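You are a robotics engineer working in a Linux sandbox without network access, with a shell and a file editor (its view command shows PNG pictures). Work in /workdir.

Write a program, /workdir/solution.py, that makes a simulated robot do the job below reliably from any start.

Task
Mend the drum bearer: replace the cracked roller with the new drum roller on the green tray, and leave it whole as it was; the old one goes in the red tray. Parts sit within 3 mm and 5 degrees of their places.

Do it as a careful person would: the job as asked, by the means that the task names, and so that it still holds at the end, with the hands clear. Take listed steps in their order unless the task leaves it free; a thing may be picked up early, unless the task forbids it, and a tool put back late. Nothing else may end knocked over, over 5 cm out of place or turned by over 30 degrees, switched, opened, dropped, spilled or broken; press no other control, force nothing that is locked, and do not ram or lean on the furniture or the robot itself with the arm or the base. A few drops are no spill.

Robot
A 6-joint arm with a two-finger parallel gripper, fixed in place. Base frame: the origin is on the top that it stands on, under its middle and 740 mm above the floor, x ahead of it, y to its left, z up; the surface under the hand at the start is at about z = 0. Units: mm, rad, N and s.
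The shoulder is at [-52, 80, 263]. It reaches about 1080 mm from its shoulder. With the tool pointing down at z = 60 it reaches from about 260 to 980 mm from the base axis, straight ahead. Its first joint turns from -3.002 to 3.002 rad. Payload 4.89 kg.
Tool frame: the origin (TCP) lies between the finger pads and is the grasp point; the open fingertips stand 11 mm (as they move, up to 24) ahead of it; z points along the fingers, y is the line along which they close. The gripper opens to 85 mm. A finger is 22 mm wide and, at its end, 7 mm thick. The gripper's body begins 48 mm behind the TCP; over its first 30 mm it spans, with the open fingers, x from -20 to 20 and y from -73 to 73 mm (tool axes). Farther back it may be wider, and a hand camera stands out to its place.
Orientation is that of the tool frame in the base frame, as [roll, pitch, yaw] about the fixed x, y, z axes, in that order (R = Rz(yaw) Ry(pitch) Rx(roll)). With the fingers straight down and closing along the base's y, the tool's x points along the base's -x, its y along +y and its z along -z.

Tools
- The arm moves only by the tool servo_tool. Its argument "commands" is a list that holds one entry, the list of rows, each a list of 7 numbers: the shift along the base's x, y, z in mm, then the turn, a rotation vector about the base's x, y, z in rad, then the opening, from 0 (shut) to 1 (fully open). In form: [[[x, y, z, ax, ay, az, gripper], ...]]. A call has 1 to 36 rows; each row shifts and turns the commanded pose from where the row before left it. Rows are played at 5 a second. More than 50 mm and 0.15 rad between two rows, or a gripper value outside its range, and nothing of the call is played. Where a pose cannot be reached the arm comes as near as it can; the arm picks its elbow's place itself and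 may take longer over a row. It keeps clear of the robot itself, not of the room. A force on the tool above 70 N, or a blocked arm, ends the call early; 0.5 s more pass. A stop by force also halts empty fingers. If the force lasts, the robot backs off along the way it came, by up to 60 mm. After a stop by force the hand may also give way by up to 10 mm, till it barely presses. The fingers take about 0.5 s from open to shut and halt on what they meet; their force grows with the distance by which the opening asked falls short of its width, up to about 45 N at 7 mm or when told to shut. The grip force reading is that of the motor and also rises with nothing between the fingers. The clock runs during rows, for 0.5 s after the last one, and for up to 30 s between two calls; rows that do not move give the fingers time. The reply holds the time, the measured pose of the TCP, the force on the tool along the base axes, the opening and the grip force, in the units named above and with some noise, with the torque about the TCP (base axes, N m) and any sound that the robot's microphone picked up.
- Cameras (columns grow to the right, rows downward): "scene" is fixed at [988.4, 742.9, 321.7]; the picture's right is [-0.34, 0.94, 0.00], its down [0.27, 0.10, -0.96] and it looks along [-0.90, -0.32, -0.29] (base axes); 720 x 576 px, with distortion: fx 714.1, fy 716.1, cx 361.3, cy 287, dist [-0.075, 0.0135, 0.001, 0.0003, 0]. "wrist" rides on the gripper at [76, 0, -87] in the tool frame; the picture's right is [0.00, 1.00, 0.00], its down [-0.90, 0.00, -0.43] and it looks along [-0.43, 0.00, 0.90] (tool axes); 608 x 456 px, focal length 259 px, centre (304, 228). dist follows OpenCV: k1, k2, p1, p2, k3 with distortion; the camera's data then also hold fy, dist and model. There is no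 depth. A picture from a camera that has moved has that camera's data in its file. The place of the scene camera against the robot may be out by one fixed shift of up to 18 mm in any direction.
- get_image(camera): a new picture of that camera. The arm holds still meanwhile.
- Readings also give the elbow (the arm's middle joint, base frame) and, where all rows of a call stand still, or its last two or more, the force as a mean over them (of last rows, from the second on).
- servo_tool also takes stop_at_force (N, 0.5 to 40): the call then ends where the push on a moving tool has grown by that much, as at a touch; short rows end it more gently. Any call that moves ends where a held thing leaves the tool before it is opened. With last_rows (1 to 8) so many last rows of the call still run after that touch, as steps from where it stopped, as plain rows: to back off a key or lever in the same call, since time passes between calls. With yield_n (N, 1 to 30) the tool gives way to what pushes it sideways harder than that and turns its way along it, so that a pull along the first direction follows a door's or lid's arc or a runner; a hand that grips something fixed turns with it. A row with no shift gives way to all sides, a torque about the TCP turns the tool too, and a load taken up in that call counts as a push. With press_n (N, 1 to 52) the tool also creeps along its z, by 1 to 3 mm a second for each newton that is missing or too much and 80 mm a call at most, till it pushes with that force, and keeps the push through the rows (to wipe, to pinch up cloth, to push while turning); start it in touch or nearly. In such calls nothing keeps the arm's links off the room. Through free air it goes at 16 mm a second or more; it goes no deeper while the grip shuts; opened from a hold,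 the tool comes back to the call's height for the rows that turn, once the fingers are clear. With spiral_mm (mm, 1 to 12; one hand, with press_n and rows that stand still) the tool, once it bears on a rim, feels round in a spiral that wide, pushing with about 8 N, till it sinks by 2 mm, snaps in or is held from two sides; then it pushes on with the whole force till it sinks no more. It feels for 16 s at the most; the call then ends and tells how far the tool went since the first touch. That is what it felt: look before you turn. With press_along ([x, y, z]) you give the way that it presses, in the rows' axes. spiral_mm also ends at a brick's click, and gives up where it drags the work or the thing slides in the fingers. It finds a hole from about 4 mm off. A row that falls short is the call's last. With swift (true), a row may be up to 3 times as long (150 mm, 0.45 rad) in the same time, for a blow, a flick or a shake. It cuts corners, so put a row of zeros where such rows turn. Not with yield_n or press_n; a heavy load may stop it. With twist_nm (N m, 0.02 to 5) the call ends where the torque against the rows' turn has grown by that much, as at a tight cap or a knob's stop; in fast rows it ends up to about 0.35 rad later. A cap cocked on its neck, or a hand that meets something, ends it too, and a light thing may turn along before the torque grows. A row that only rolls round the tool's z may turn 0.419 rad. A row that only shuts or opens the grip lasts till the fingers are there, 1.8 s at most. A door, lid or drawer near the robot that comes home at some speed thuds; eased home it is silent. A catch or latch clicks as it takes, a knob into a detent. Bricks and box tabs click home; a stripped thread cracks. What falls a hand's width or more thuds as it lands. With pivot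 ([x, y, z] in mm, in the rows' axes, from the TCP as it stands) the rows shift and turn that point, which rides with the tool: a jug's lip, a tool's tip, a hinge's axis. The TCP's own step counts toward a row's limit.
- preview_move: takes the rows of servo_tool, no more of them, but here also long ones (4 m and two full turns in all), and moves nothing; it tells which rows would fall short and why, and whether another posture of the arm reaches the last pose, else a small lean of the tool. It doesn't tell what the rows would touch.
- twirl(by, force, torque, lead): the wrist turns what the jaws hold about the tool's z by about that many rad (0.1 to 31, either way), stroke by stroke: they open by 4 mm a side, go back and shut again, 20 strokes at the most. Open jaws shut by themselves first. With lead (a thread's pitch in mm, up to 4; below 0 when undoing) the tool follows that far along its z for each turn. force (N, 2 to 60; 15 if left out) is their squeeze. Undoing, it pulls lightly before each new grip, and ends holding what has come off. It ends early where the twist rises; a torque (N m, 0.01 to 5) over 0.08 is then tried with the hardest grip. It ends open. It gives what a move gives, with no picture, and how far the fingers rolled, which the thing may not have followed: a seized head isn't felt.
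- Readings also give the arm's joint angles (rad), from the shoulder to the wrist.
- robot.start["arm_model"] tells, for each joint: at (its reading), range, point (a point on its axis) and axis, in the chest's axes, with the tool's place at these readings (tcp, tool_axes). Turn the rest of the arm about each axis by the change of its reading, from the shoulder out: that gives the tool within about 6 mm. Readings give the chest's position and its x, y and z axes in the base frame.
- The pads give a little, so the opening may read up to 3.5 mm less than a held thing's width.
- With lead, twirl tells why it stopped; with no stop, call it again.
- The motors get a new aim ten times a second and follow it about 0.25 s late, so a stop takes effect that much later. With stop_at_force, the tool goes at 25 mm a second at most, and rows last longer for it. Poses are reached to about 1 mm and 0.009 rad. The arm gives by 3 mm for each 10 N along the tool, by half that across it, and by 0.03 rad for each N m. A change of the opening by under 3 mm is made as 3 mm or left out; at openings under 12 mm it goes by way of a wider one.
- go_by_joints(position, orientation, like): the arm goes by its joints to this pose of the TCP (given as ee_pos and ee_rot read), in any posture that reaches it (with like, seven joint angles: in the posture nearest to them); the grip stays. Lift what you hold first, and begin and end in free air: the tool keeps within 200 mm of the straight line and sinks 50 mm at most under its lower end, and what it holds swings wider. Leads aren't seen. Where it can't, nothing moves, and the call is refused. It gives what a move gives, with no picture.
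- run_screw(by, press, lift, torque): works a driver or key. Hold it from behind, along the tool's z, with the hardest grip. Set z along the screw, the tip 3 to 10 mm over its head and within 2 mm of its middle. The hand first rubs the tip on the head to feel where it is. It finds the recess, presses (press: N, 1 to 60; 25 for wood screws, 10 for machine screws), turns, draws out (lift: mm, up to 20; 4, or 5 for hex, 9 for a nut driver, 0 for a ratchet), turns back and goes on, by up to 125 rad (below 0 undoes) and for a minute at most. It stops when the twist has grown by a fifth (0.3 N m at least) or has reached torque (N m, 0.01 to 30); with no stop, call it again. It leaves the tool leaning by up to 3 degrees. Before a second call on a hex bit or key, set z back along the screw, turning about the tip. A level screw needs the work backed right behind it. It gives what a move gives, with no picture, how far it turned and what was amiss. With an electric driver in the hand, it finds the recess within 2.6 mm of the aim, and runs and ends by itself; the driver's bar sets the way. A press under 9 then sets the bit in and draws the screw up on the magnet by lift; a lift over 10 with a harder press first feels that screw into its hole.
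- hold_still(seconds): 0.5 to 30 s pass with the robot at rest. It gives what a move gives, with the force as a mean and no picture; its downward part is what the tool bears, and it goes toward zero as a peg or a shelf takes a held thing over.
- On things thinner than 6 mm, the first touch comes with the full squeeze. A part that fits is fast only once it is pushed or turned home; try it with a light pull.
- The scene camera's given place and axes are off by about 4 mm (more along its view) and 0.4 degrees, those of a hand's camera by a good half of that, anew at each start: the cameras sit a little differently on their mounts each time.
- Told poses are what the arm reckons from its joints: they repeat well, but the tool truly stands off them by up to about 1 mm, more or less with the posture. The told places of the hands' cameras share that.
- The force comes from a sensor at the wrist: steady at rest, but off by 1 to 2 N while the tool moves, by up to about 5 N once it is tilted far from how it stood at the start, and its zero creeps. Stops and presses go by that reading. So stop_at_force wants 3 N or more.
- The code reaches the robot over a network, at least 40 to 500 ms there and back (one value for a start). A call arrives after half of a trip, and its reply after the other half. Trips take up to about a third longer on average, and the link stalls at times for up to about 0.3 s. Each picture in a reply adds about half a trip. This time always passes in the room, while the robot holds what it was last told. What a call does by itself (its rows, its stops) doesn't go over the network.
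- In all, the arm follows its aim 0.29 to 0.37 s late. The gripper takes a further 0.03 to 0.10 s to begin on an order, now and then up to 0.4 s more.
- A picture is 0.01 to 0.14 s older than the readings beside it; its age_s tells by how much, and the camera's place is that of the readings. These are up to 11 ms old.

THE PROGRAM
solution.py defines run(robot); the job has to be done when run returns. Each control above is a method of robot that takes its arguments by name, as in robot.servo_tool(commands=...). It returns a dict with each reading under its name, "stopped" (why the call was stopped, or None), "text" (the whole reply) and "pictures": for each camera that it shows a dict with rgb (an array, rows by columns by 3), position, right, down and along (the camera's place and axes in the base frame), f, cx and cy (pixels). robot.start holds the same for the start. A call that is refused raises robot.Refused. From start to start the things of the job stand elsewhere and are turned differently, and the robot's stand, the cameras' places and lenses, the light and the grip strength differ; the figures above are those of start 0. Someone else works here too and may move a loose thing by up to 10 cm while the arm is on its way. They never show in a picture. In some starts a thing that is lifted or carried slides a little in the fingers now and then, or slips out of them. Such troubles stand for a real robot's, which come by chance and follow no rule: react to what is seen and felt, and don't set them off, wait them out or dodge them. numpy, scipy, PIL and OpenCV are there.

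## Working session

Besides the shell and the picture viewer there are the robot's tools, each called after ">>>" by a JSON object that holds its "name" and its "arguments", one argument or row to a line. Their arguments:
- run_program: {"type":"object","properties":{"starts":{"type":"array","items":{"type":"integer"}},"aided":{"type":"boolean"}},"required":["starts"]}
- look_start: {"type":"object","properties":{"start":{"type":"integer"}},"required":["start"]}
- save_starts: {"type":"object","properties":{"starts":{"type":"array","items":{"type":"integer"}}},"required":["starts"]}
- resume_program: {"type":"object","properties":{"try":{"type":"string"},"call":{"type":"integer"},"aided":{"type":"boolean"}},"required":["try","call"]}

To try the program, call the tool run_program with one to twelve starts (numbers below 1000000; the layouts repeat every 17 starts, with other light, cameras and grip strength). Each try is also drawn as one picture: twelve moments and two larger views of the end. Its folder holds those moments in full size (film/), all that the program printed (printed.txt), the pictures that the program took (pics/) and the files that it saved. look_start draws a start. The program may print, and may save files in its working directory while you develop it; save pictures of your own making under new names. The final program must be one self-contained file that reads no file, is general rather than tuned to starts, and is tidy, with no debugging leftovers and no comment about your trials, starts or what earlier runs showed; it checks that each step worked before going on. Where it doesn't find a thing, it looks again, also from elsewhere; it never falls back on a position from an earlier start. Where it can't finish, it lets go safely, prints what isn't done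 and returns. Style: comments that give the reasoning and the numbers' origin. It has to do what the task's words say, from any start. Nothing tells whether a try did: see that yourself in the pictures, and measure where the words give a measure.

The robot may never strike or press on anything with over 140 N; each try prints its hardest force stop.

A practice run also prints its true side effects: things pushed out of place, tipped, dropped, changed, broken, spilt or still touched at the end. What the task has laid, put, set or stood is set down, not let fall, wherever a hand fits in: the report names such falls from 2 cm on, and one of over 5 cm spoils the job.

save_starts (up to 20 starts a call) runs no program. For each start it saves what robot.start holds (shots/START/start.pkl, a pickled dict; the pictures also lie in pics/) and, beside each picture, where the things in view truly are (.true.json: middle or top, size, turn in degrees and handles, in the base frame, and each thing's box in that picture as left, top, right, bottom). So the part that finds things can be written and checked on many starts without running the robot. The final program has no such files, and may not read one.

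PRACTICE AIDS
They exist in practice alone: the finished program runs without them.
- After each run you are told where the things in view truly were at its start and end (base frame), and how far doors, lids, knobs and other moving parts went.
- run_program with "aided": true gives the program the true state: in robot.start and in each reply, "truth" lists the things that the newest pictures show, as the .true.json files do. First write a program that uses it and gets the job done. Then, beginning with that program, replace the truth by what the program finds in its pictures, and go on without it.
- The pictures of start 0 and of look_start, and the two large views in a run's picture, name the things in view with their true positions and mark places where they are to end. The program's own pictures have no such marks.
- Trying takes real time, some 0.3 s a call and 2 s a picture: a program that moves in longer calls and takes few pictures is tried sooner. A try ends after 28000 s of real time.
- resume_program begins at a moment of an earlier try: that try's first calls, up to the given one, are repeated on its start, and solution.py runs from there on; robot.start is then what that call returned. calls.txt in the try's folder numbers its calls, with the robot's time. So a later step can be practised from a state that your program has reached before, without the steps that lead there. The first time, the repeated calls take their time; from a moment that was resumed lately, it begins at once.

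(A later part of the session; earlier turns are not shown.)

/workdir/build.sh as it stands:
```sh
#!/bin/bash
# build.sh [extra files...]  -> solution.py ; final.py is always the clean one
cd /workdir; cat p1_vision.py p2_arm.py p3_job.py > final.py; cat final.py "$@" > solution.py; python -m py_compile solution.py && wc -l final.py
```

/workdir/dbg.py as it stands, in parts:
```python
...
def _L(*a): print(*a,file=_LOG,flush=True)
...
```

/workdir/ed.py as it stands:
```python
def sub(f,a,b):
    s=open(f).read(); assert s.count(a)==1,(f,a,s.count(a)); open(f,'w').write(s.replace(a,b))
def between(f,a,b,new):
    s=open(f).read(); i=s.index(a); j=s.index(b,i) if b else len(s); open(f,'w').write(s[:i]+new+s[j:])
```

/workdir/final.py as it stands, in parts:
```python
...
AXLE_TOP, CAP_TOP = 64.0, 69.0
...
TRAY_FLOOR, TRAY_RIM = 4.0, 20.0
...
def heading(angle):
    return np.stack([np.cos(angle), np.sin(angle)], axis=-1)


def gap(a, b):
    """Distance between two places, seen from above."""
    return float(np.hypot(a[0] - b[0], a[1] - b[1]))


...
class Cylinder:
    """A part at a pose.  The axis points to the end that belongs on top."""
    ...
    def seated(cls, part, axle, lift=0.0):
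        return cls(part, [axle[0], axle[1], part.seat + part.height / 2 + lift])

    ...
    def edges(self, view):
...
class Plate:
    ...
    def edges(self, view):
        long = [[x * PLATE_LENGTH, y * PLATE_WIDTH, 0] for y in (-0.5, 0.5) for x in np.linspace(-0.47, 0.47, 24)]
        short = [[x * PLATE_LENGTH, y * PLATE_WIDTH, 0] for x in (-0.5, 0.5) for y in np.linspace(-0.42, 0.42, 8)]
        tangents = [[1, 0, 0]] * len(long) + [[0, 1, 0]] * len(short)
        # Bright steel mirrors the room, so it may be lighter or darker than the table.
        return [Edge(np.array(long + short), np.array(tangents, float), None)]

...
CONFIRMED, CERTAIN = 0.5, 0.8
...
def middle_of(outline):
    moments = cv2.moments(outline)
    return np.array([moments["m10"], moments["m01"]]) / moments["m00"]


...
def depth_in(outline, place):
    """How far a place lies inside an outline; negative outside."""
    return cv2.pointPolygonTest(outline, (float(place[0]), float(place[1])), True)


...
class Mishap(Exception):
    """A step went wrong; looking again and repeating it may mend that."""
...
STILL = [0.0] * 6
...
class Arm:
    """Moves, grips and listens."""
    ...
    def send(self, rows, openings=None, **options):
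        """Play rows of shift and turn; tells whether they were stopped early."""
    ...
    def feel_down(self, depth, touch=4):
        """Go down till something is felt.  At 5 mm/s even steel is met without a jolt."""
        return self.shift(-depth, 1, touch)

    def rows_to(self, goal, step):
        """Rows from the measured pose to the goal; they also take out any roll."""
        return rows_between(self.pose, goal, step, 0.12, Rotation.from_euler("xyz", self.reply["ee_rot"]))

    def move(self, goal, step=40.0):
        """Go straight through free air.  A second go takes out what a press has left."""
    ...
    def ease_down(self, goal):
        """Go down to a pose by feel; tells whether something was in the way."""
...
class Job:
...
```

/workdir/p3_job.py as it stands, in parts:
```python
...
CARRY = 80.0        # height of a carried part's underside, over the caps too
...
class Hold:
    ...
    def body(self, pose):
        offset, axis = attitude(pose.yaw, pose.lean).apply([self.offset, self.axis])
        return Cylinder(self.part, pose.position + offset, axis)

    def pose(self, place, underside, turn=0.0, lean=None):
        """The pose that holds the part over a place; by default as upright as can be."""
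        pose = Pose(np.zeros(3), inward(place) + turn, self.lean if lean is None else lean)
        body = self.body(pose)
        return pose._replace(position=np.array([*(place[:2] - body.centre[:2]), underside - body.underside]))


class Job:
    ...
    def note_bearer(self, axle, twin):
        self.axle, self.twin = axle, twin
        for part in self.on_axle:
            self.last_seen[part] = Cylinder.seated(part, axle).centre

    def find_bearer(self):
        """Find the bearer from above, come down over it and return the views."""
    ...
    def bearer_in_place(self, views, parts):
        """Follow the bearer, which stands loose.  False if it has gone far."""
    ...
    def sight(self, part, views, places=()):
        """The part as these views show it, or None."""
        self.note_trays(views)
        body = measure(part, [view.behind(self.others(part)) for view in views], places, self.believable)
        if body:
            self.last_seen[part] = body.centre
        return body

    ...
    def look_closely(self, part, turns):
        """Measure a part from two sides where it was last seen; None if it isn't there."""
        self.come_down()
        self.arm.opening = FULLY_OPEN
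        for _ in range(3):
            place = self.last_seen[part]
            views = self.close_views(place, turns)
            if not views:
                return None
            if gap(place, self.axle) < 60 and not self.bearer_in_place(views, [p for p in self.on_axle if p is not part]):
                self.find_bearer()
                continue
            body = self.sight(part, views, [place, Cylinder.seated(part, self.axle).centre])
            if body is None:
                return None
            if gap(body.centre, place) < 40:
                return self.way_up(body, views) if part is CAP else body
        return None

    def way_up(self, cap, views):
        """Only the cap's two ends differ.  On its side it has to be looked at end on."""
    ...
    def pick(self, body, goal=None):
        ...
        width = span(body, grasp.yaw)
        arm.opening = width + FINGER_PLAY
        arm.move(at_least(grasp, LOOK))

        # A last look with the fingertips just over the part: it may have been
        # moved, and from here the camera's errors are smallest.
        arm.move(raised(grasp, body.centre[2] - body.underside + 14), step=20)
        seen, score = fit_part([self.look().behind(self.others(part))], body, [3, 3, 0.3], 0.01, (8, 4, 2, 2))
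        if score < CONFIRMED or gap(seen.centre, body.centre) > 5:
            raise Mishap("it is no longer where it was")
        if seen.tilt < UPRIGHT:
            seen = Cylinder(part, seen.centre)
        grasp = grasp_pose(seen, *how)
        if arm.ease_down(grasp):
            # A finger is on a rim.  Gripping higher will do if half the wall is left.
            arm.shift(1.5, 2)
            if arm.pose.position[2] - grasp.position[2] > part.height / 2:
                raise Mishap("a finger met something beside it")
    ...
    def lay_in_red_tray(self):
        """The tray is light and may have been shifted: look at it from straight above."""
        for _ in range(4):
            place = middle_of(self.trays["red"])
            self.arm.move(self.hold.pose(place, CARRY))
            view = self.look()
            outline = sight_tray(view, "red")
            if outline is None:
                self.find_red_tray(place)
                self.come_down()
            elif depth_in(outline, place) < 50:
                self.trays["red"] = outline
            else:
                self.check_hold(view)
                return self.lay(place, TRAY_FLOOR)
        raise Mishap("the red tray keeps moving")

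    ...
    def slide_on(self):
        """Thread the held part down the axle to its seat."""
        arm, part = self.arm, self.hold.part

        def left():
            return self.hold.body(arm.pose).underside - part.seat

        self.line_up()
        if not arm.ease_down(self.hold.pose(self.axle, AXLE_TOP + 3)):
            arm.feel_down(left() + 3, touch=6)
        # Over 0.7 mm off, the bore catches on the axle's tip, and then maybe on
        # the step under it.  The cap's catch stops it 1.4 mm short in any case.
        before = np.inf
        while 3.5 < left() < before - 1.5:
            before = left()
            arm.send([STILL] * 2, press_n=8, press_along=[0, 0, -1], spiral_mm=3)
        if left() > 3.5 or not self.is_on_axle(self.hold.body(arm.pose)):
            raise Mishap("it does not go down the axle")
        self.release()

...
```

```bash
cd /workdir && cat > e6.py <<'EOF'
from ed import *
f='p3_job.py'
sub(f,'''        if score < CONFIRMED or gap(seen.centre, body.centre) > 5:
''','''        # Seen square on, a part on its side shows only half as many edges.
        if score < CONFIRMED / (1 if width > part.height + 1 else 2) or gap(seen.centre, body.centre) > 5:
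''')
EOF
python e6.py
cat > inj4.py <<'EOF'

# ======================= harness: make beliefs stale, as if bearer / tray / parts had been moved or had slid
_G={}
def _rng(s):
    if 'g' not in _G: _G['g']=np.random.default_rng(int(np.asarray(s.robot.start['pictures']['wrist']['rgb']).sum())%100000)
    return _G['g']
def _move_bearer(s):
    g=_rng(s); d=g.uniform(30,100)*heading(s.table.open_side+g.uniform(-1.5,1.5)); a=g.uniform(-.4,.4)
    c=(s.axle+s.twin)/2; v=55*heading(np.arctan2(*(s.axle-s.twin)[::-1])+a)
    s.note_bearer(c+d+v,c+d-v); _L('HARNESS bearer',d,a)
def _wrap(name,before):
    f=getattr(Job,name)
    def w(s,*a,**k):
        before(s,*a); return f(s,*a,**k)
    setattr(Job,name,w)
def _once(key,p,s):
    if _G.get(key,0)<2 and _rng(s).random()<p: _G[key]=_G.get(key,0)+1; return True
def _b1(s,part):
    if _once('loc',.15,s): _move_bearer(s)
    elif part not in s.on_axle and gap(s.last_seen[part],s.axle)>60 and _once('part',.25,s):
        g=_rng(s); d=100*heading(s.table.open_side+g.uniform(-1.5,1.5)); s.last_seen[part]=s.last_seen[part]+[*d,0]; _L('HARNESS part',part.name,d)
_wrap('locate',_b1)
def _b2(s):
    g=_rng(s)
    if _once('line',.35,s): _move_bearer(s)
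    if _once('slide',.6,s):
        d=np.array([g.uniform(-3,3),0,g.uniform(-3,1)]); a=g.uniform(-.2,.2); s.hold.offset=s.hold.offset+d
        s.hold.axis=Rotation.from_rotvec([0,a,0]).apply(s.hold.axis); s.hold.lean=float(np.clip(np.arctan2(s.hold.axis[0],-s.hold.axis[2]),-.29,.65)); _L('HARNESS slide',d,a)
_wrap('line_up',_b2)
def _b3(s):
    if _once('tray',1,s) and _G['tray']==1:
        d=100*heading(s.table.open_side+_rng(s).uniform(-1.5,1.5)); s.trays['red']=(s.trays['red']+d).astype(np.float32); _L('HARNESS tray',d)
_wrap('lay_in_red_tray',_b3)
EOF
./build.sh dbg.py inj4.py
```

```text
1370 final.py
```

>>> {"name": "run_program", "arguments": {
  "starts": [4,7,10,15]
}}

```text
start 4: the program ran to its end; ended at 345 s after 243 calls; force stops 0; side effects: none; picture: runs/024_start4/film.png
truly, at the start (base frame, mm): drum bearer middle [189.0, 464.0, 32.0], turned 58.0 degrees; drum roller middle [160.0, 417.0, 34.0], turned 58.0 degrees; thrust collar middle [160.0, 417.0, 50.0], turned 58.0 degrees; thrust collar middle [219.0, 510.0, 50.0], turned 58.0 degrees; axle cap middle [160.0, 417.0, 62.0], turned 58.0 degrees; axle cap middle [219.0, 510.0, 62.0], turned 58.0 degrees; cracked roller middle [219.0, 510.0, 34.0], turned 58.0 degrees; bearer scrap top [345.0, 732.0, 4.0], turned 38.0 degrees; red tray middle [345.0, 732.0, 10.0], turned 38.0 degrees
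truly, at the end (base frame, mm): drum bearer middle [189.0, 464.0, 32.0], turned 58.0 degrees; drum roller middle [160.0, 417.0, 34.0], turned 58.0 degrees; thrust collar middle [160.0, 417.0, 50.0], turned 58.0 degrees; drum roller middle [219.0, 511.0, 34.0], turned 12.0 degrees; thrust collar middle [219.0, 510.0, 50.0], turned 58.0 degrees; axle cap middle [160.0, 417.0, 62.0], turned 58.0 degrees; axle cap middle [219.0, 510.0, 62.0], turned 49.0 degrees; cracked roller middle [426.0, 775.0, 15.0], turned 50.0 degrees; bearer scrap top [345.0, 732.0, 4.0], turned 38.0 degrees; red tray middle [345.0, 732.0, 10.0], turned 38.0 degrees; bearer leaflet middle [-60.0, 701.0, 133.0], turned 48.0 degrees; green tray middle [-106.0, 314.0, 7.0], turned 49.0 degrees
Done: find the bearer, the red tray and the new roller.
Done: take off the axle cap.
Done: take off the thrust collar.
Done: lay the cracked roller in the red tray.
Done: fit the new roller.
Done: fit the thrust collar.
Done: snap on the axle cap.
Done: check the red tray and get clear.
calls 243 time 345.3

start 7: the program ran to its end; ended at 475 s after 281 calls; force stops 0; side effects: none; picture: runs/024_start7/film.png
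truly, at the start (base frame, mm): drum bearer middle [194.0, 449.0, 32.0], turned 84.0 degrees; drum roller middle [188.0, 394.0, 34.0], turned 84.0 degrees; thrust collar middle [188.0, 394.0, 50.0], turned 84.0 degrees; drum roller middle [-38.0, 346.0, 15.0], turned 50.0 degrees; thrust collar middle [199.0, 504.0, 50.0], turned 84.0 degrees; axle cap middle [188.0, 394.0, 62.0], turned 84.0 degrees; axle cap middle [199.0, 504.0, 62.0], turned 84.0 degrees; cracked roller middle [199.0, 504.0, 34.0], turned 84.0 degrees; bearer scrap top [345.0, 711.0, 4.0], turned 58.0 degrees; green tray middle [-78.0, 328.0, 7.0], turned 50.0 degrees; bearer leaflet middle [-81.0, 694.0, 133.0], turned 45.0 degrees
truly, at the end (base frame, mm): drum bearer middle [193.0, 449.0, 32.0], turned 84.0 degrees; drum roller middle [188.0, 394.0, 34.0], turned 84.0 degrees; thrust collar middle [188.0, 394.0, 50.0], turned 84.0 degrees; drum roller middle [198.0, 503.0, 34.0], turned 19.0 degrees; thrust collar middle [199.0, 504.0, 50.0], turned 83.0 degrees; axle cap middle [188.0, 394.0, 62.0], turned 84.0 degrees; axle cap middle [199.0, 504.0, 62.0], turned 85.0 degrees; cracked roller middle [388.0, 742.0, 15.0], turned 77.0 degrees; bearer scrap top [345.0, 711.0, 4.0], turned 58.0 degrees; red tray middle [345.0, 711.0, 10.0], turned 58.0 degrees; bearer leaflet middle [-81.0, 694.0, 133.0], turned 45.0 degrees; green tray middle [-79.0, 328.0, 7.0], turned 50.0 degrees
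Done: find the bearer, the red tray and the new roller.
Done: take off the axle cap.
Done: take off the thrust collar.
Done: lay the cracked roller in the red tray.
The new roller: it sits askew in the fingers; trying again.
Done: fit the new roller.
Done: fit the thrust collar.
Done: snap on the axle cap.
Done: check the red tray and get clear.
calls 281 time 474.5

start 10: the program ran to its end; ended at 359 s after 238 calls; force stops 0; side effects: none; picture: runs/024_start10/film.png
truly, at the start (base frame, mm): drum bearer middle [205.0, 458.0, 32.0], turned 21.0 degrees; drum roller middle [154.0, 438.0, 34.0], turned 21.0 degrees; thrust collar middle [154.0, 438.0, 50.0], turned 21.0 degrees; drum roller middle [-23.0, 333.0, 15.0], turned 62.0 degrees; thrust collar middle [256.0, 478.0, 50.0], turned 21.0 degrees; axle cap middle [154.0, 438.0, 62.0], turned 21.0 degrees; axle cap middle [256.0, 478.0, 62.0], turned 21.0 degrees; cracked roller middle [256.0, 478.0, 34.0], turned 21.0 degrees; bearer scrap top [290.0, 779.0, 4.0], turned 39.0 degrees; bearer leaflet middle [-104.0, 646.0, 133.0], turned 48.0 degrees; green tray middle [-59.0, 307.0, 7.0], turned 62.0 degrees; red tray middle [290.0, 779.0, 10.0], turned 39.0 degrees
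truly, at the end (base frame, mm): drum bearer middle [205.0, 458.0, 32.0], turned 21.0 degrees; drum roller middle [154.0, 438.0, 34.0], turned 21.0 degrees; thrust collar middle [154.0, 438.0, 50.0], turned 21.0 degrees; drum roller middle [256.0, 478.0, 34.0], turned 26.0 degrees; thrust collar middle [256.0, 478.0, 50.0], turned 22.0 degrees; axle cap middle [154.0, 438.0, 62.0], turned 21.0 degrees; axle cap middle [256.0, 478.0, 62.0], turned 25.0 degrees; cracked roller middle [220.0, 743.0, 15.0], turned 31.0 degrees; bearer scrap top [290.0, 779.0, 4.0], turned 39.0 degrees; red tray middle [290.0, 779.0, 10.0], turned 39.0 degrees; bearer leaflet middle [-104.0, 646.0, 133.0], turned 48.0 degrees; green tray middle [-59.0, 307.0, 7.0], turned 62.0 degrees
Done: find the bearer, the red tray and the new roller.
Done: take off the axle cap.
Done: take off the thrust collar.
Done: lay the cracked roller in the red tray.
Done: fit the new roller.
Done: fit the thrust collar.
The axle cap: it does not go down the axle; trying again.
Done: snap on the axle cap.
Done: check the red tray and get clear.
calls 238 time 358.5

start 15: the program ran to its end; ended at 444 s after 267 calls; force stops 0; side effects: none; picture: runs/024_start15/film.png
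truly, at the start (base frame, mm): drum bearer middle [193.0, 454.0, 32.0], turned 59.0 degrees; drum roller middle [164.0, 407.0, 34.0], turned 59.0 degrees; thrust collar middle [164.0, 407.0, 50.0], turned 59.0 degrees; drum roller middle [-44.0, 354.0, 15.0], turned 46.0 degrees; thrust collar middle [221.0, 501.0, 50.0], turned 59.0 degrees; axle cap middle [164.0, 407.0, 62.0], turned 59.0 degrees; axle cap middle [221.0, 501.0, 62.0], turned 59.0 degrees; cracked roller middle [221.0, 501.0, 34.0], turned 59.0 degrees; bearer scrap top [357.0, 736.0, 4.0], turned 46.0 degrees; bearer leaflet middle [-73.0, 699.0, 133.0], turned 45.0 degrees; green tray middle [-86.0, 339.0, 7.0], turned 46.0 degrees
truly, at the end (base frame, mm): drum bearer middle [193.0, 454.0, 32.0], turned 59.0 degrees; drum roller middle [164.0, 407.0, 34.0], turned 59.0 degrees; thrust collar middle [164.0, 407.0, 50.0], turned 59.0 degrees; drum roller middle [222.0, 502.0, 34.0], turned 12.0 degrees; thrust collar middle [221.0, 502.0, 50.0], turned 58.0 degrees; axle cap middle [289.0, 370.0, 7.0], turned 40.0 degrees; axle cap middle [309.0, 451.0, 7.0], turned 48.0 degrees; cracked roller middle [389.0, 787.0, 15.0], turned 54.0 degrees; bearer scrap top [357.0, 736.0, 4.0], turned 46.0 degrees; red tray middle [357.0, 736.0, 10.0], turned 46.0 degrees; green tray middle [-86.0, 339.0, 7.0], turned 46.0 degrees
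Done: find the bearer, the red tray and the new roller.
Done: take off the axle cap.
Done: take off the thrust collar.
Done: lay the cracked roller in the red tray.
Done: fit the new roller.
Done: fit the thrust collar.
Stopped: the bearer is nowhere to be seen.  Not done: snap on the axle cap; check the red tray and get clear.
calls 267 time 443.4
```

```bash
cd /workdir && grep "grasp turn\|measure\|HARNESS\|stopped\|sight_bearer\|fit_bearer\|fit_held\|mount " runs/024_start15/log.txt | cut -c1-170
```

```text
    sight_bearer (array([221.77, 500.28]), array([164.67, 406.26])) 2.4s
    measure new roller [-44.03 353.31  14.55] tilt 0.3 under 3.4 s 1.00 1.0s
    mount [-1.1  -0.13  6.66 -0.   -0.    0.  ] [221.26 500.95] [164.3  406.75] open -0.4772251741013759
    fit_bearer daxle [-0.03  0.18] dtwin [0.02 0.24] s 0.89 0.1s
    measure axle cap [221.17 501.14  61.59] tilt 0.3 under 55.2 s 0.99 0.1s
    grasp turn 0.00 lean 0.00 aside 0 span 20 room 77.5 (1.0s) axle cap [221.17 501.14  61.59] tilt 0.3 under 55.2
39 shift<feel_down<lay 71.6 [309.2, 450.4, 25.8] [3.138, -0.002, -2.072] F [-1.0, 0.4, 1.1] w 19.5 stopped in row 29:
    measure axle cap [308.87 450.1    6.96] tilt 1.3 under 0.4 s 0.99 0.1s
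    fit_bearer daxle [0.1  0.14] dtwin [0.11 0.22] s 0.94 0.1s
    measure thrust collar [221.35 500.68  50.7 ] tilt 0.4 under 45.6 s 0.99 0.1s
    grasp turn 0.00 lean 0.00 aside 0 span 28 room 68.6 (1.1s) thrust collar [221.35 500.68  50.7 ] tilt 0.4 under 45.6
67 shift<feel_down<lay 119.8 [273.1, 389.4, 26.7] [3.14, 0.0, -2.072] F [-0.8, 0.3, 1.5] w 27.3 stopped in row 26:
    measure thrust collar [273.15 389.74   6.37] tilt 0.7 under 1.2 s 0.99 0.2s
    fit_bearer daxle [-0.54  0.55] dtwin [0.21 0.2 ] s 0.89 0.1s
    measure cracked roller [221.41 500.89  34.34] tilt 0.5 under 23.1 s 1.00 0.2s
    grasp turn 0.00 lean 0.00 aside 0 span 58 room 44.0 (1.1s) cracked roller [221.41 500.89  34.34] tilt 0.5 under 23.1
HARNESS tray [-11.02 -99.39]
    fit_held d [ 0.25  0.17 -0.09] y -0.16 tilt 0.2 s 0.85 0.0s
97 shift<feel_down<lay 173.4 [389.4, 785.8, 28.0] [3.14, 0.005, -1.967] F [-0.2, 0.2, 1.2] w 57.4 stopped in row 28:
    measure cracked roller [389.42 786.29  15.18] tilt 0.6 under 3.9 s 1.00 0.2s
    measure new roller [-43.92 353.76  15.36] tilt 0.3 under 4.2 s 0.99 0.2s
    grasp turn 0.00 lean 0.00 aside 0 span 58 room 33.3 (1.2s) new roller [-43.92 353.76  15.36] tilt 0.3 under 4.2
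HARNESS bearer [ 47.17 -26.33] 0.006048432669660708
    fit_held d [-0.38  0.27 -0.3 ] y 0.46 tilt 0.1 s 0.88 0.0s
    fit_bearer daxle [-0.62  3.04] dtwin [2.17 1.43] s 0.07 0.0s
    sight_bearer (array([220.19, 500.95]), array([163.68, 406.57])) 1.4s
    fit_held d [ 0.5   0.1  -0.27] y -0.44 tilt 0.4 s 0.82 0.0s
    fit_bearer daxle [0.51 0.44] dtwin [0.76 0.3 ] s 0.90 0.0s
134 shift<feel_down<slide_on 236.8 [220.7, 501.0, 78.9] [3.138, 0.002, -1.882] F [0.3, -0.1, 1.3] w 57.7 stopped in row 15:
135 slide_on<bring<mount_part 243.2 [221.4, 500.5, 47.3] [-3.141, 0.005, -1.881] F [-0.77, -1.35, 4.48] w 57.7 the tool went since the first touch: [0.7, -0.6, -31.6] sto
    fit_bearer daxle [-0.16  0.14] dtwin [0.03 0.02] s 0.89 0.1s
    measure new roller [221.5  501.12  34.26] tilt 0.4 under 23.0 s 1.00 0.3s
    measure thrust collar [273.24 389.72   6.23] tilt 0.5 under 1.1 s 0.99 0.1s
    grasp turn 0.00 lean 0.00 aside 0 span 28 room 20.9 (1.1s) thrust collar [273.24 389.72   6.23] tilt 0.5 under 1.1
HARNESS bearer [ 34.7  -41.27] 0.17707831180148925
    fit_held d [ 0.2   0.55 -0.65] y 0.01 tilt -0.8 s 0.80 0.0s
    fit_bearer daxle [1.77 1.66] dtwin [0.74 2.05] s 0.08 0.1s
    sight_bearer (array([221.16, 501.11]), array([164.23, 406.98])) 2.3s
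    fit_held d [ 0.04  0.46 -0.77] y 0.10 tilt -1.0 s 0.77 0.0s
    fit_bearer daxle [ 0.23 -0.08] dtwin [ 0.17 -0.05] s 0.89 0.1s
172 shift<feel_down<slide_on 303.1 [221.9, 501.9, 81.6] [-3.14, -0.007, -1.882] F [0.2, -0.1, 0.9] w 27.3 stopped in row 15:
173 slide_on<bring<mount_part 308.7 [221.0, 501.0, 71.7] [-3.142, -0.002, -1.881] F [-1.72, -2.2, 7.43] w 27.3 the tool went since the first touch: [-0.8, -1.0, -9.9] sto
    fit_bearer daxle [0.21 0.06] dtwin [0.22 0.05] s 0.95 0.2s
    measure thrust collar [221.07 501.46  50.08] tilt 0.5 under 45.0 s 1.00 0.2s
HARNESS bearer [-11.39 -56.39] -0.14564943894637733
    measure axle cap [164.42 406.83  61.84] tilt 2.3 under 55.1 s 0.98 0.2s
    measure axle cap [164.29 406.95  61.67] tilt 0.1 under 55.3 s 0.98 0.2s
    grasp turn 0.00 lean 0.00 aside 0 span 20 room 25.5 (1.5s) axle cap [164.29 406.95  61.67] tilt 0.1 under 55.3
HARNESS slide [-0.24  0.   -2.9 ] 0.17185280440668005
    fit_held d [ 0.01  0.79 -3.  ] y 0.26 tilt -4.3 s 0.82 0.0s
    fit_bearer daxle [-3.36  1.07] dtwin [-2.35  0.24] s 0.06 0.1s
    sight_bearer None 0.1s
    sight_bearer None 0.1s
    sight_bearer None 0.1s
    sight_bearer None 0.2s
    sight_bearer None 0.1s
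    sight_bearer None 0.0s
    sight_bearer None 0.0s
    sight_bearer None 0.0s
264 shift<feel_down<lay 438.4 [287.6, 367.3, 26.9] [-3.133, 0.097, -2.124] F [-1.1, 0.9, 1.2] w 19.5 stopped in row 27:
```

```bash
cd /workdir && for s in 4 7 10; do echo == $s; grep "HARNESS\|slide_on\|sight_bearer\|fit_held" runs/024_start$s/log.txt | grep -v "move<\|set_fingers\|ease_down" | cut -c1-190; done
```

```text
== 4
    sight_bearer (array([218.42, 512.51]), array([159.75, 419.46])) 3.1s
HARNESS tray [92.83 37.18]
    fit_held d [-0.35 -0.36 -0.05] y 0.17 tilt 0.3 s 0.89 0.0s
HARNESS bearer [ 37.98 -21.12] 0.15101689538418617
    fit_held d [-0.02  0.29 -0.41] y 0.12 tilt -0.3 s 0.89 0.0s
    sight_bearer (array([216.57, 511.28]), array([158.52, 417.84])) 1.7s
    fit_held d [ 0.08  0.07 -0.42] y -0.06 tilt -0.3 s 0.88 0.0s
135 shift<feel_down<slide_on 195.1 [217.6, 512.0, 78.5] [-3.138, -0.001, -1.867] F [0.3, -0.4, 0.4] w 57.7 stopped in row 15:
136 slide_on<bring<mount_part 200.3 [218.4, 511.9, 47.1] [3.14, -0.002, -1.875] F [0.08, -0.82, 2.8] w 57.7 the tool went since the first touch: [0.7, -0.1, -31.4] stopped in row 2: it sank 
HARNESS slide [ 1.81  0.   -0.32] 0.18012284443577087
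    fit_held d [0.18 0.92 1.01] y 0.10 tilt -7.6 s 0.64 0.0s
162 shift<feel_down<slide_on 234.2 [217.8, 511.7, 81.9] [3.14, 0.05, -1.868] F [0.1, 0.0, 0.7] w 26.9 stopped in row 13:
163 slide_on<bring<mount_part 239.1 [218.2, 510.1, 71.2] [-3.14, 0.046, -1.868] F [-0.62, -2.22, 6.71] w 26.9 the tool went since the first touch: [0.4, -1.5, -10.6] stopped in row 2: it san
HARNESS bearer [ 55.16 -28.47] -0.284638846027639
    sight_bearer (array([217.78, 511.04]), array([159.44, 417.78])) 3.6s
HARNESS bearer [29.16  8.9 ] 0.30261138633923235
HARNESS slide [ 2.1   0.   -0.29] -0.16234606241617572
    fit_held d [ 0.33  1.85 -0.51] y 0.26 tilt 1.2 s 0.86 0.0s
    sight_bearer (array([218.12, 511.26]), array([159.67, 418.07])) 2.6s
    fit_held d [ 0.28  0.3  -1.85] y -0.18 tilt 0.9 s 0.89 0.0s
217 shift<feel_down<slide_on 307.9 [218.9, 513.7, 83.8] [-3.137, -0.134, -1.875] F [-0.2, -0.2, 1.5] w 19.5 stopped in row 13:
== 7
    sight_bearer (array([195.78, 503.46]), array([184.7 , 394.02])) 2.4s
HARNESS bearer [ 19.56 -92.55] -0.21049267915665093
    sight_bearer (array([199.32, 504.23]), array([187.96, 394.82])) 3.2s
HARNESS part axle cap [96.99 24.36]
HARNESS bearer [ -8.82 -63.52] -0.08134120756549379
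    sight_bearer (array([199.19, 504.05]), array([188.19, 394.61])) 3.2s
HARNESS tray [82.92 55.9 ]
    fit_held d [-0.13 -0.57  0.23] y -0.11 tilt 0.0 s 0.85 0.0s
HARNESS bearer [45.53 36.31] 0.17400730557440958
HARNESS slide [ 2.1   0.   -2.05] -0.19292314761911872
    fit_held d [ 0.1  -0.05 -2.1 ] y -0.11 tilt -5.6 s 0.47 0.0s
HARNESS slide [0.84 0.   0.85] 0.19119926720773622
    fit_held d [0.82 0.54 0.88] y -0.61 tilt -11.4 s 0.86 0.1s
    sight_bearer (array([198.19, 503.14]), array([187.24, 393.69])) 1.7s
    fit_held d [-0.53  0.06 -0.15] y 0.53 tilt -0.4 s 0.77 0.0s
192 shift<feel_down<slide_on 326.1 [198.5, 503.2, 54.7] [3.14, -0.007, -1.841] F [-0.2, 0.2, -0.2] w 57.2
193 shift<feel_down<slide_on 329.2 [198.5, 503.2, 47.4] [3.14, -0.007, -1.841] F [-0.6, -0.3, 0.9] w 57.2 stopped in row 11:
    fit_held d [ 0.17  1.01 -1.66] y 0.10 tilt -0.4 s 0.93 0.0s
218 shift<feel_down<slide_on 372.4 [199.1, 502.8, 72.0] [3.138, 0.005, -1.843] F [-0.2, -0.9, 0.7] w 27.5 stopped in row 25:
HARNESS bearer [ -5.65 -84.28] -0.3467398285927993
    fit_held d [ 0.58  1.52 -1.98] y -0.04 tilt 1.2 s 0.66 0.0s
    sight_bearer (array([198.89, 504.01]), array([187.73, 394.58])) 3.0s
    fit_held d [ 0.58  0.96 -1.51] y -0.31 tilt -1.1 s 0.86 0.0s
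255 shift<feel_down<slide_on 431.3 [198.7, 504.7, 81.6] [-3.138, -0.003, -1.841] F [-1.1, -0.9, 1.1] w 19.5 stopped in row 15:
== 10
    sight_bearer (array([254.14, 475.57]), array([151.47, 436.1 ])) 3.1s
HARNESS tray [ 72.34 -69.05]
    fit_held d [ 0.3  -0.44  0.18] y -0.39 tilt 0.2 s 0.88 0.0s
    fit_held d [ 0.03 -0.31 -0.33] y -0.14 tilt -0.1 s 0.90 0.1s
121 shift<feel_down<slide_on 180.1 [255.4, 478.2, 78.9] [3.136, -0.003, -1.958] F [0.6, 0.6, 0.6] w 58.0 stopped in row 15:
122 slide_on<bring<mount_part 185.0 [255.3, 477.7, 47.5] [3.138, -0.002, -1.958] F [0.31, -0.12, 2.25] w 58.0 the tool went since the first touch: [0.0, -0.4, -31.4] stopped in row 2: it san
    fit_held d [-0.29 -0.08 -0.65] y 0.24 tilt -1.3 s 0.88 0.0s
146 shift<feel_down<slide_on 220.4 [256.4, 478.5, 72.3] [-3.141, 0.0, -1.958] F [-1.1, 0.6, 1.2] w 27.3 stopped in row 26:
HARNESS part axle cap [99.72 -7.52]
HARNESS slide [ 2.44  0.   -2.73] -0.16101481060300085
    fit_held d [ 0.47  1.23 -1.76] y 0.03 tilt 0.3 s 0.91 0.0s
178 shift<feel_down<slide_on 261.9 [257.9, 482.2, 86.7] [-3.14, -0.161, -1.962] F [-1.1, -0.6, 0.5] w 20.1 stopped in row 8: 
179 slide_on<bring<mount_part 264.6 [257.4, 480.9, 82.1] [3.14, -0.159, -1.962] F [-1.52, -3.07, 5.61] w 20.1 the tool went since the first touch: [-0.3, -1.4, -4.4] stopped in row 2: it san
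180 slide_on<bring<mount_part 270.7 [256.7, 479.4, 81.4] [3.14, -0.14, -1.962] F [-1.23, -0.09, 7.06] w 20.1 the tool went since the first touch: [-0.7, -1.4, -0.5] stopped in row 2: it sank
HARNESS slide [-0.77  0.   -0.37] -0.06069576915628358
    fit_held d [-0.64 -0.74 -0.77] y 0.31 tilt 0.5 s 0.98 0.0s
207 shift<feel_down<slide_on 312.3 [256.7, 478.5, 87.8] [3.136, -0.056, -1.962] F [-0.1, 1.8, -0.8] w 20.1 stopped in row 9: 
208 slide_on<bring<mount_part 317.9 [255.9, 479.4, 82.7] [-3.129, -0.063, -1.956] F [-1.48, 1.76, 6.0] w 20.1 the tool went since the first touch: [-0.9, 0.7, 0.2] stopped in row 2: it sank 
HARNESS part cracked roller [75.49 65.58]
```

```bash
cd /workdir && cat > e7.py <<'EOF'
from ed import *
f='p3_job.py'
between(f,'''            if gap(place, self.axle) < 60 and not self.bearer_in_place''','''            if body is None:
                return None
            if gap(body''','''            body = self.sight(part, views, [place, Cylinder.seated(part, self.axle).centre])
            # What is high up is on the bearer, and if that has been moved it may be the twin's part.
            on_bearer = gap(place, self.axle) < 60 or (body and body.underside > TRAY_RIM)
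            if on_bearer and not self.bearer_in_place(views, [p for p in self.on_axle if p is not part]):
                self.last_seen[part] = place
                self.find_bearer()
                continue
''')
between(f,'''        for _ in range(4):
            place = middle_of(self.trays["red"])''','''            self.arm.move(self.hold.pose(place, CARRY))''','''        # Its middle is 110 mm from the long sides; roller and open fingers take 45.
        for margin in (85, 75, 65, 55):
            place = middle_of(self.trays["red"])
''')
sub(f,"depth_in(outline, place) < 50:","depth_in(outline, place) < margin:")
sub(f,'''        if not arm.ease_down(self.hold.pose(self.axle, AXLE_TOP + 3)):
            arm.feel_down(left() + 3, touch=6)
''','''        if not (arm.ease_down(self.hold.pose(self.axle, AXLE_TOP + 3)) or arm.feel_down(left() + 6, touch=6)):
            raise Mishap("its seat is not under it")
''')
EOF
python e7.py; sed -n '/def look_closely/,/def way_up/p' p3_job.py
```

```text
    def look_closely(self, part, turns):
        """Measure a part from two sides where it was last seen; None if it isn't there."""
        self.come_down()
        self.arm.opening = FULLY_OPEN
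        for _ in range(3):
            place = self.last_seen[part]
            views = self.close_views(place, turns)
            if not views:
                return None
            body = self.sight(part, views, [place, Cylinder.seated(part, self.axle).centre])
            # What is high up is on the bearer, and if that has been moved it may be the twin's part.
            on_bearer = gap(place, self.axle) < 60 or (body and body.underside > TRAY_RIM)
            if on_bearer and not self.bearer_in_place(views, [p for p in self.on_axle if p is not part]):
                self.last_seen[part] = place
                self.find_bearer()
                continue
            if body is None:
                return None
            if gap(body.centre, place) < 40:
                return self.way_up(body, views) if part is CAP else body
        return None

    def way_up(self, cap, views):
```

```bash
cd /workdir && cat > inj2.py <<'EOF'

# ======================= harness: drop held parts at random moments
_mv=Arm.move; _S={'rng':None,'hold':None,'left':None,'n':{}}
_pick=Job.pick
def _p(s,body,goal=None):
    if _S['rng'] is None: _S['rng']=np.random.default_rng(int(np.asarray(s.robot.start['pictures']['wrist']['rgb']).sum())%100000)
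    g=_S['rng']; n=_S['n'].get(body.part.name,0)
    _S['left']=g.uniform(50,330 if body.part.disc else 170) if n<2 and g.random()<(.7 if body.part.disc else .4) else None
    _pick(s,body,goal)
Job.pick=_p
def _m(s,goal,step=40.0):
    g=_S['rng']
    if s.held_width and _S['left'] is not None:
        p=s.pose; d=np.linalg.norm(goal.position-p.position)
        if d<_S['left']: _S['left']-=d
        else:
            f=_S['left']/d; _S['left']=None; nm=_J.hold.part.name; _S['n'][nm]=_S['n'].get(nm,0)+1
            if g.random()<.4 and min(p.position[2],goal.position[2])>95 and p.lean<.3:
                a=g.uniform(0,.5); _mv(s,p._replace(lean=p.lean+a)); goal=goal._replace(lean=min(1.1,goal.lean+a))
            _L('HARNESS drop',nm,'%.2f'%f)
            rows=s.rows_to(goal,step); k=int(f*len(rows)); rows=(rows[:k+3]+[STILL]*7)[:36]
            w=min(85,s.held_width+14)
            s.send(rows,([0]*k+[w]*3+[0]*36)[:len(rows)])
    _mv(s,goal,step)
Arm.move=_m
EOF
./build.sh dbg.py inj2.py
```

```text
1374 final.py
```

>>> {"name": "run_program", "arguments": {
  "starts": [3,8,12,13,16,10]
}}

```text
start 3: the program ran to its end; ended at 564 s after 372 calls; force stops 0; side effects: none; picture: runs/025_start3/film.png
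truly, at the start (base frame, mm): drum bearer middle [73.0, 440.0, 32.0], turned 23.0 degrees; drum roller middle [23.0, 418.0, 34.0], turned 23.0 degrees; thrust collar middle [23.0, 418.0, 50.0], turned 23.0 degrees; drum roller middle [-116.0, 241.0, 15.0], turned 55.0 degrees; thrust collar middle [124.0, 461.0, 50.0], turned 23.0 degrees; axle cap middle [23.0, 418.0, 62.0], turned 23.0 degrees; axle cap middle [124.0, 461.0, 62.0], turned 23.0 degrees; cracked roller middle [124.0, 461.0, 34.0], turned 23.0 degrees; bearer scrap top [283.0, 656.0, 4.0], turned 47.0 degrees; red tray middle [283.0, 656.0, 10.0], turned 47.0 degrees
truly, at the end (base frame, mm): drum bearer middle [73.0, 440.0, 32.0], turned 23.0 degrees; drum roller middle [23.0, 418.0, 34.0], turned 23.0 degrees; thrust collar middle [23.0, 418.0, 50.0], turned 23.0 degrees; drum roller middle [124.0, 461.0, 34.0], turned -27.0 degrees; thrust collar middle [124.0, 461.0, 50.0], turned 23.0 degrees; axle cap middle [23.0, 418.0, 62.0], turned 23.0 degrees; axle cap middle [124.0, 461.0, 62.0], turned 113.0 degrees; cracked roller middle [276.0, 690.0, 15.0], turned 17.0 degrees; bearer scrap top [283.0, 657.0, 4.0], turned 47.0 degrees; bearer leaflet middle [-119.0, 615.0, 133.0], turned 42.0 degrees; red tray middle [283.0, 657.0, 10.0], turned 47.0 degrees; green tray middle [-155.0, 219.0, 7.0], turned 55.0 degrees
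Done: find the bearer, the red tray and the new roller.
The axle cap: it slipped in the fingers; trying again.
Done: take off the axle cap.
Done: take off the thrust collar.
The cracked roller: it slipped in the fingers; trying again.
The cracked roller: it slipped in the fingers; trying again.
Done: lay the cracked roller in the red tray.
The new roller: it slipped in the fingers; trying again.
The new roller: it slipped in the fingers; trying again.
Done: fit the new roller.
Done: fit the thrust collar.
Done: snap on the axle cap.
Done: check the red tray and get clear.
calls 372 time 564.0

start 8: the program ran to its end; ended at 941 s after 554 calls; force stops 0; side effects: none; picture: runs/025_start8/film.png
truly, at the start (base frame, mm): drum bearer middle [98.0, 444.0, 32.0], turned 88.0 degrees; drum roller middle [97.0, 389.0, 34.0], turned 88.0 degrees; thrust collar middle [97.0, 389.0, 50.0], turned 88.0 degrees; drum roller middle [-118.0, 259.0, 15.0], turned 50.0 degrees; thrust collar middle [100.0, 499.0, 50.0], turned 88.0 degrees; axle cap middle [97.0, 389.0, 62.0], turned 88.0 degrees; axle cap middle [100.0, 499.0, 62.0], turned 88.0 degrees; cracked roller middle [100.0, 499.0, 34.0], turned 88.0 degrees; bearer scrap top [274.0, 653.0, 4.0], turned 42.0 degrees; red tray middle [274.0, 653.0, 10.0], turned 42.0 degrees; bearer leaflet middle [-54.0, 716.0, 133.0], turned 45.0 degrees
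truly, at the end (base frame, mm): drum bearer middle [99.0, 444.0, 32.0], turned 88.0 degrees; drum roller middle [97.0, 389.0, 34.0], turned 88.0 degrees; thrust collar middle [97.0, 389.0, 50.0], turned 88.0 degrees; drum roller middle [100.0, 499.0, 34.0], turned 68.0 degrees; thrust collar middle [222.0, 405.0, 14.0], turned -12.0 degrees; axle cap middle [97.0, 389.0, 62.0], turned 88.0 degrees; axle cap middle [257.0, 414.0, 7.0], turned -119.0 degrees; cracked roller middle [233.0, 624.0, 15.0], turned 77.0 degrees; bearer scrap top [274.0, 653.0, 4.0], turned 42.0 degrees; red tray middle [274.0, 653.0, 10.0], turned 42.0 degrees; bearer leaflet middle [-54.0, 716.0, 133.0], turned 45.0 degrees; green tray middle [-159.0, 241.0, 7.0], turned 49.0 degrees
Done: find the bearer, the red tray and the new roller.
The axle cap: it slipped in the fingers; trying again.
The axle cap: it slipped in the fingers; trying again.
Done: take off the axle cap.
The thrust collar: it slipped in the fingers; trying again.
Done: take off the thrust collar.
Done: lay the cracked roller in the red tray.
The new roller: it slipped in the fingers; trying again.
The new roller: it slipped in the fingers; trying again.
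Done: fit the new roller.
The thrust collar: it slipped in the fingers; trying again.
The thrust collar: a finger met something beside it; trying again.
The thrust collar: a finger met something beside it; trying again.
The thrust collar: a finger met something beside it; trying again.
The thrust collar: a finger met something beside it; trying again.
The thrust collar: a finger met something beside it; trying again.
The thrust collar: a finger met something beside it; trying again.
The thrust collar: a finger met something beside it; trying again.
The thrust collar: a finger met something beside it; trying again.
The thrust collar: a finger met something beside it; trying again.
The thrust collar: a finger met something beside it; trying again.
The thrust collar: a finger met something beside it; trying again.
The thrust collar: a finger met something beside it; trying again.
The thrust collar: a finger met something beside it; trying again.
Stopped: the thrust collar could not be brought to its place.  Not done: fit the thrust collar; snap on the axle cap; check the red tray and get clear.
calls 554 time 941.1

start 12: the program ran to its end; ended at 594 s after 398 calls; force stops 0; side effects: none; picture: runs/025_start12/film.png
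truly, at the start (base frame, mm): drum bearer middle [197.0, 467.0, 32.0], turned 68.0 degrees; drum roller middle [177.0, 416.0, 34.0], turned 68.0 degrees; thrust collar middle [177.0, 416.0, 50.0], turned 68.0 degrees; drum roller middle [-26.0, 345.0, 15.0], turned 54.0 degrees; thrust collar middle [218.0, 518.0, 50.0], turned 68.0 degrees; axle cap middle [177.0, 416.0, 62.0], turned 68.0 degrees; axle cap middle [218.0, 518.0, 62.0], turned 68.0 degrees; cracked roller middle [218.0, 518.0, 34.0], turned 68.0 degrees; bearer scrap top [353.0, 753.0, 4.0], turned 49.0 degrees; bearer leaflet middle [-29.0, 704.0, 133.0], turned 45.0 degrees; red tray middle [353.0, 753.0, 10.0], turned 49.0 degrees
truly, at the end (base frame, mm): drum bearer middle [197.0, 467.0, 32.0], turned 68.0 degrees; drum roller middle [177.0, 416.0, 34.0], turned 68.0 degrees; thrust collar middle [177.0, 416.0, 50.0], turned 68.0 degrees; drum roller middle [217.0, 518.0, 34.0], turned -100.0 degrees; thrust collar middle [218.0, 518.0, 50.0], turned 156.0 degrees; axle cap middle [177.0, 416.0, 62.0], turned 68.0 degrees; axle cap middle [218.0, 518.0, 62.0], turned -142.0 degrees; cracked roller middle [353.0, 772.0, 15.0], turned 60.0 degrees; bearer scrap top [353.0, 754.0, 4.0], turned 49.0 degrees; bearer leaflet middle [-29.0, 704.0, 133.0], turned 45.0 degrees; red tray middle [353.0, 754.0, 10.0], turned 49.0 degrees; green tray middle [-67.0, 324.0, 7.0], turned 53.0 degrees
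Done: find the bearer, the red tray and the new roller.
Done: take off the axle cap.
Done: take off the thrust collar.
The cracked roller: it slipped in the fingers; trying again.
The cracked roller: it slipped in the fingers; trying again.
Done: lay the cracked roller in the red tray.
The new roller: it slipped in the fingers; trying again.
The new roller: it slipped in the fingers; trying again.
The new roller: it slipped in the fingers; trying again.
The new roller: it slipped in the fingers; trying again.
Done: fit the new roller.
The thrust collar: it slipped in the fingers; trying again.
Done: fit the thrust collar.
The axle cap: it slipped in the fingers; trying again.
The axle cap: it slipped in the fingers; trying again.
Done: snap on the axle cap.
Done: check the red tray and get clear.
calls 398 time 594.1

start 13: the program ran to its end; ended at 540 s after 384 calls; force stops 0; side effects: none; picture: runs/025_start13/film.png
truly, at the start (base frame, mm): drum bearer middle [304.0, -378.0, 32.0], turned -78.0 degrees; drum roller middle [293.0, -324.0, 34.0], turned -78.0 degrees; thrust collar middle [293.0, -324.0, 50.0], turned -78.0 degrees; drum roller middle [253.0, -85.0, 15.0], turned -78.0 degrees; thrust collar middle [316.0, -432.0, 50.0], turned -78.0 degrees; axle cap middle [293.0, -324.0, 62.0], turned -78.0 degrees; axle cap middle [316.0, -432.0, 62.0], turned -78.0 degrees; cracked roller middle [316.0, -432.0, 34.0], turned -78.0 degrees; bearer scrap top [316.0, -693.0, 4.0], turned -111.0 degrees; bearer leaflet middle [547.0, -304.0, 133.0], turned -90.0 degrees; red tray middle [316.0, -693.0, 10.0], turned -111.0 degrees
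truly, at the end (base frame, mm): drum bearer middle [304.0, -378.0, 32.0], turned -78.0 degrees; drum roller middle [293.0, -324.0, 34.0], turned -78.0 degrees; thrust collar middle [293.0, -324.0, 50.0], turned -78.0 degrees; drum roller middle [315.0, -431.0, 34.0], turned 85.0 degrees; thrust collar middle [316.0, -431.0, 50.0], turned -53.0 degrees; axle cap middle [293.0, -324.0, 62.0], turned -78.0 degrees; axle cap middle [315.0, -432.0, 62.0], turned -79.0 degrees; cracked roller middle [310.0, -668.0, 15.0], turned 60.0 degrees; bearer scrap top [316.0, -693.0, 4.0], turned -111.0 degrees; bearer leaflet middle [547.0, -304.0, 133.0], turned -90.0 degrees; red tray middle [316.0, -693.0, 10.0], turned -111.0 degrees; green tray middle [263.0, -41.0, 7.0], turned -78.0 degrees
Done: find the bearer, the red tray and the new roller.
Done: take off the axle cap.
Done: take off the thrust collar.
The cracked roller: it slipped in the fingers; trying again.
The cracked roller is not where it was; searching.
The cracked roller: it slipped in the fingers; trying again.
Done: lay the cracked roller in the red tray.
The new roller: it slipped in the fingers; trying again.
The new roller is not where it was; searching.
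Done: fit the new roller.
The thrust collar: it slipped in the fingers; trying again.
The thrust collar: it slipped in the fingers; trying again.
Done: fit the thrust collar.
Done: snap on the axle cap.
Done: check the red tray and get clear.
calls 384 time 539.8

start 16: the program ran to its end; ended at 693 s after 411 calls; force stops 0; side effects: none; picture: runs/025_start16/film.png
truly, at the start (base frame, mm): drum bearer middle [551.0, -415.0, 32.0], turned -4.0 degrees; drum roller middle [496.0, -412.0, 34.0], turned -4.0 degrees; thrust collar middle [496.0, -412.0, 50.0], turned -4.0 degrees; drum roller middle [257.0, -235.0, 15.0], turned 2.0 degrees; thrust collar middle [606.0, -419.0, 50.0], turned -4.0 degrees; axle cap middle [496.0, -412.0, 62.0], turned -4.0 degrees; axle cap middle [606.0, -419.0, 62.0], turned -4.0 degrees; cracked roller middle [606.0, -419.0, 34.0], turned -4.0 degrees; bearer scrap top [697.0, -210.0, 4.0], turned 2.0 degrees; bearer leaflet middle [551.0, 29.0, 133.0], turned -3.0 degrees; red tray middle [697.0, -210.0, 10.0], turned 2.0 degrees
truly, at the end (base frame, mm): drum bearer middle [551.0, -415.0, 32.0], turned -4.0 degrees; drum roller middle [496.0, -412.0, 34.0], turned -4.0 degrees; thrust collar middle [496.0, -412.0, 50.0], turned -4.0 degrees; drum roller middle [606.0, -419.0, 34.0], turned 113.0 degrees; thrust collar middle [606.0, -419.0, 50.0], turned 105.0 degrees; axle cap middle [496.0, -412.0, 62.0], turned -4.0 degrees; axle cap middle [606.0, -419.0, 62.0], turned 85.0 degrees; cracked roller middle [722.0, -220.0, 15.0], turned 61.0 degrees; bearer scrap top [698.0, -209.0, 4.0], turned 2.0 degrees; red tray middle [698.0, -209.0, 10.0], turned 2.0 degrees
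Done: find the bearer, the red tray and the new roller.
Done: take off the axle cap.
Done: take off the thrust collar.
The cracked roller: it slipped in the fingers; trying again.
The cracked roller: it slipped in the fingers; trying again.
Done: lay the cracked roller in the red tray.
The new roller: it slipped in the fingers; trying again.
The new roller: it slipped in the fingers; trying again.
Done: fit the new roller.
The thrust collar: it slipped in the fingers; trying again.
Done: fit the thrust collar.
The axle cap: it slipped in the fingers; trying again.
The axle cap: it slipped in the fingers; trying again.
Done: snap on the axle cap.
Done: check the red tray and get clear.
calls 411 time 692.5

start 10: the program ran to its end; ended at 490 s after 312 calls; force stops 0; side effects: none; picture: runs/025_start10/film.png
truly, at the start (base frame, mm): drum bearer middle [205.0, 458.0, 32.0], turned 21.0 degrees; drum roller middle [154.0, 438.0, 34.0], turned 21.0 degrees; thrust collar middle [154.0, 438.0, 50.0], turned 21.0 degrees; drum roller middle [-23.0, 333.0, 15.0], turned 62.0 degrees; thrust collar middle [256.0, 478.0, 50.0], turned 21.0 degrees; axle cap middle [154.0, 438.0, 62.0], turned 21.0 degrees; axle cap middle [256.0, 478.0, 62.0], turned 21.0 degrees; cracked roller middle [256.0, 478.0, 34.0], turned 21.0 degrees; bearer scrap top [290.0, 779.0, 4.0], turned 39.0 degrees; bearer leaflet middle [-104.0, 646.0, 133.0], turned 48.0 degrees; green tray middle [-59.0, 307.0, 7.0], turned 62.0 degrees; red tray middle [290.0, 779.0, 10.0], turned 39.0 degrees
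truly, at the end (base frame, mm): drum bearer middle [205.0, 458.0, 32.0], turned 21.0 degrees; drum roller middle [154.0, 438.0, 34.0], turned 21.0 degrees; thrust collar middle [154.0, 438.0, 50.0], turned 21.0 degrees; drum roller middle [256.0, 478.0, 34.0], turned 25.0 degrees; thrust collar middle [256.0, 478.0, 50.0], turned 22.0 degrees; axle cap middle [154.0, 438.0, 62.0], turned 21.0 degrees; axle cap middle [256.0, 478.0, 62.0], turned 92.0 degrees; cracked roller middle [287.0, 770.0, 15.0], turned 11.0 degrees; bearer scrap top [290.0, 780.0, 4.0], turned 39.0 degrees; red tray middle [290.0, 780.0, 10.0], turned 39.0 degrees; bearer leaflet middle [-104.0, 646.0, 133.0], turned 48.0 degrees; green tray middle [-59.0, 307.0, 7.0], turned 62.0 degrees
Done: find the bearer, the red tray and the new roller.
Done: take off the axle cap.
Done: take off the thrust collar.
The cracked roller: it slipped in the fingers; trying again.
The cracked roller: it slipped in the fingers; trying again.
Done: lay the cracked roller in the red tray.
Done: fit the new roller.
Done: fit the thrust collar.
The axle cap: it slipped in the fingers; trying again.
Done: snap on the axle cap.
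Done: check the red tray and get clear.
calls 312 time 490.2
```

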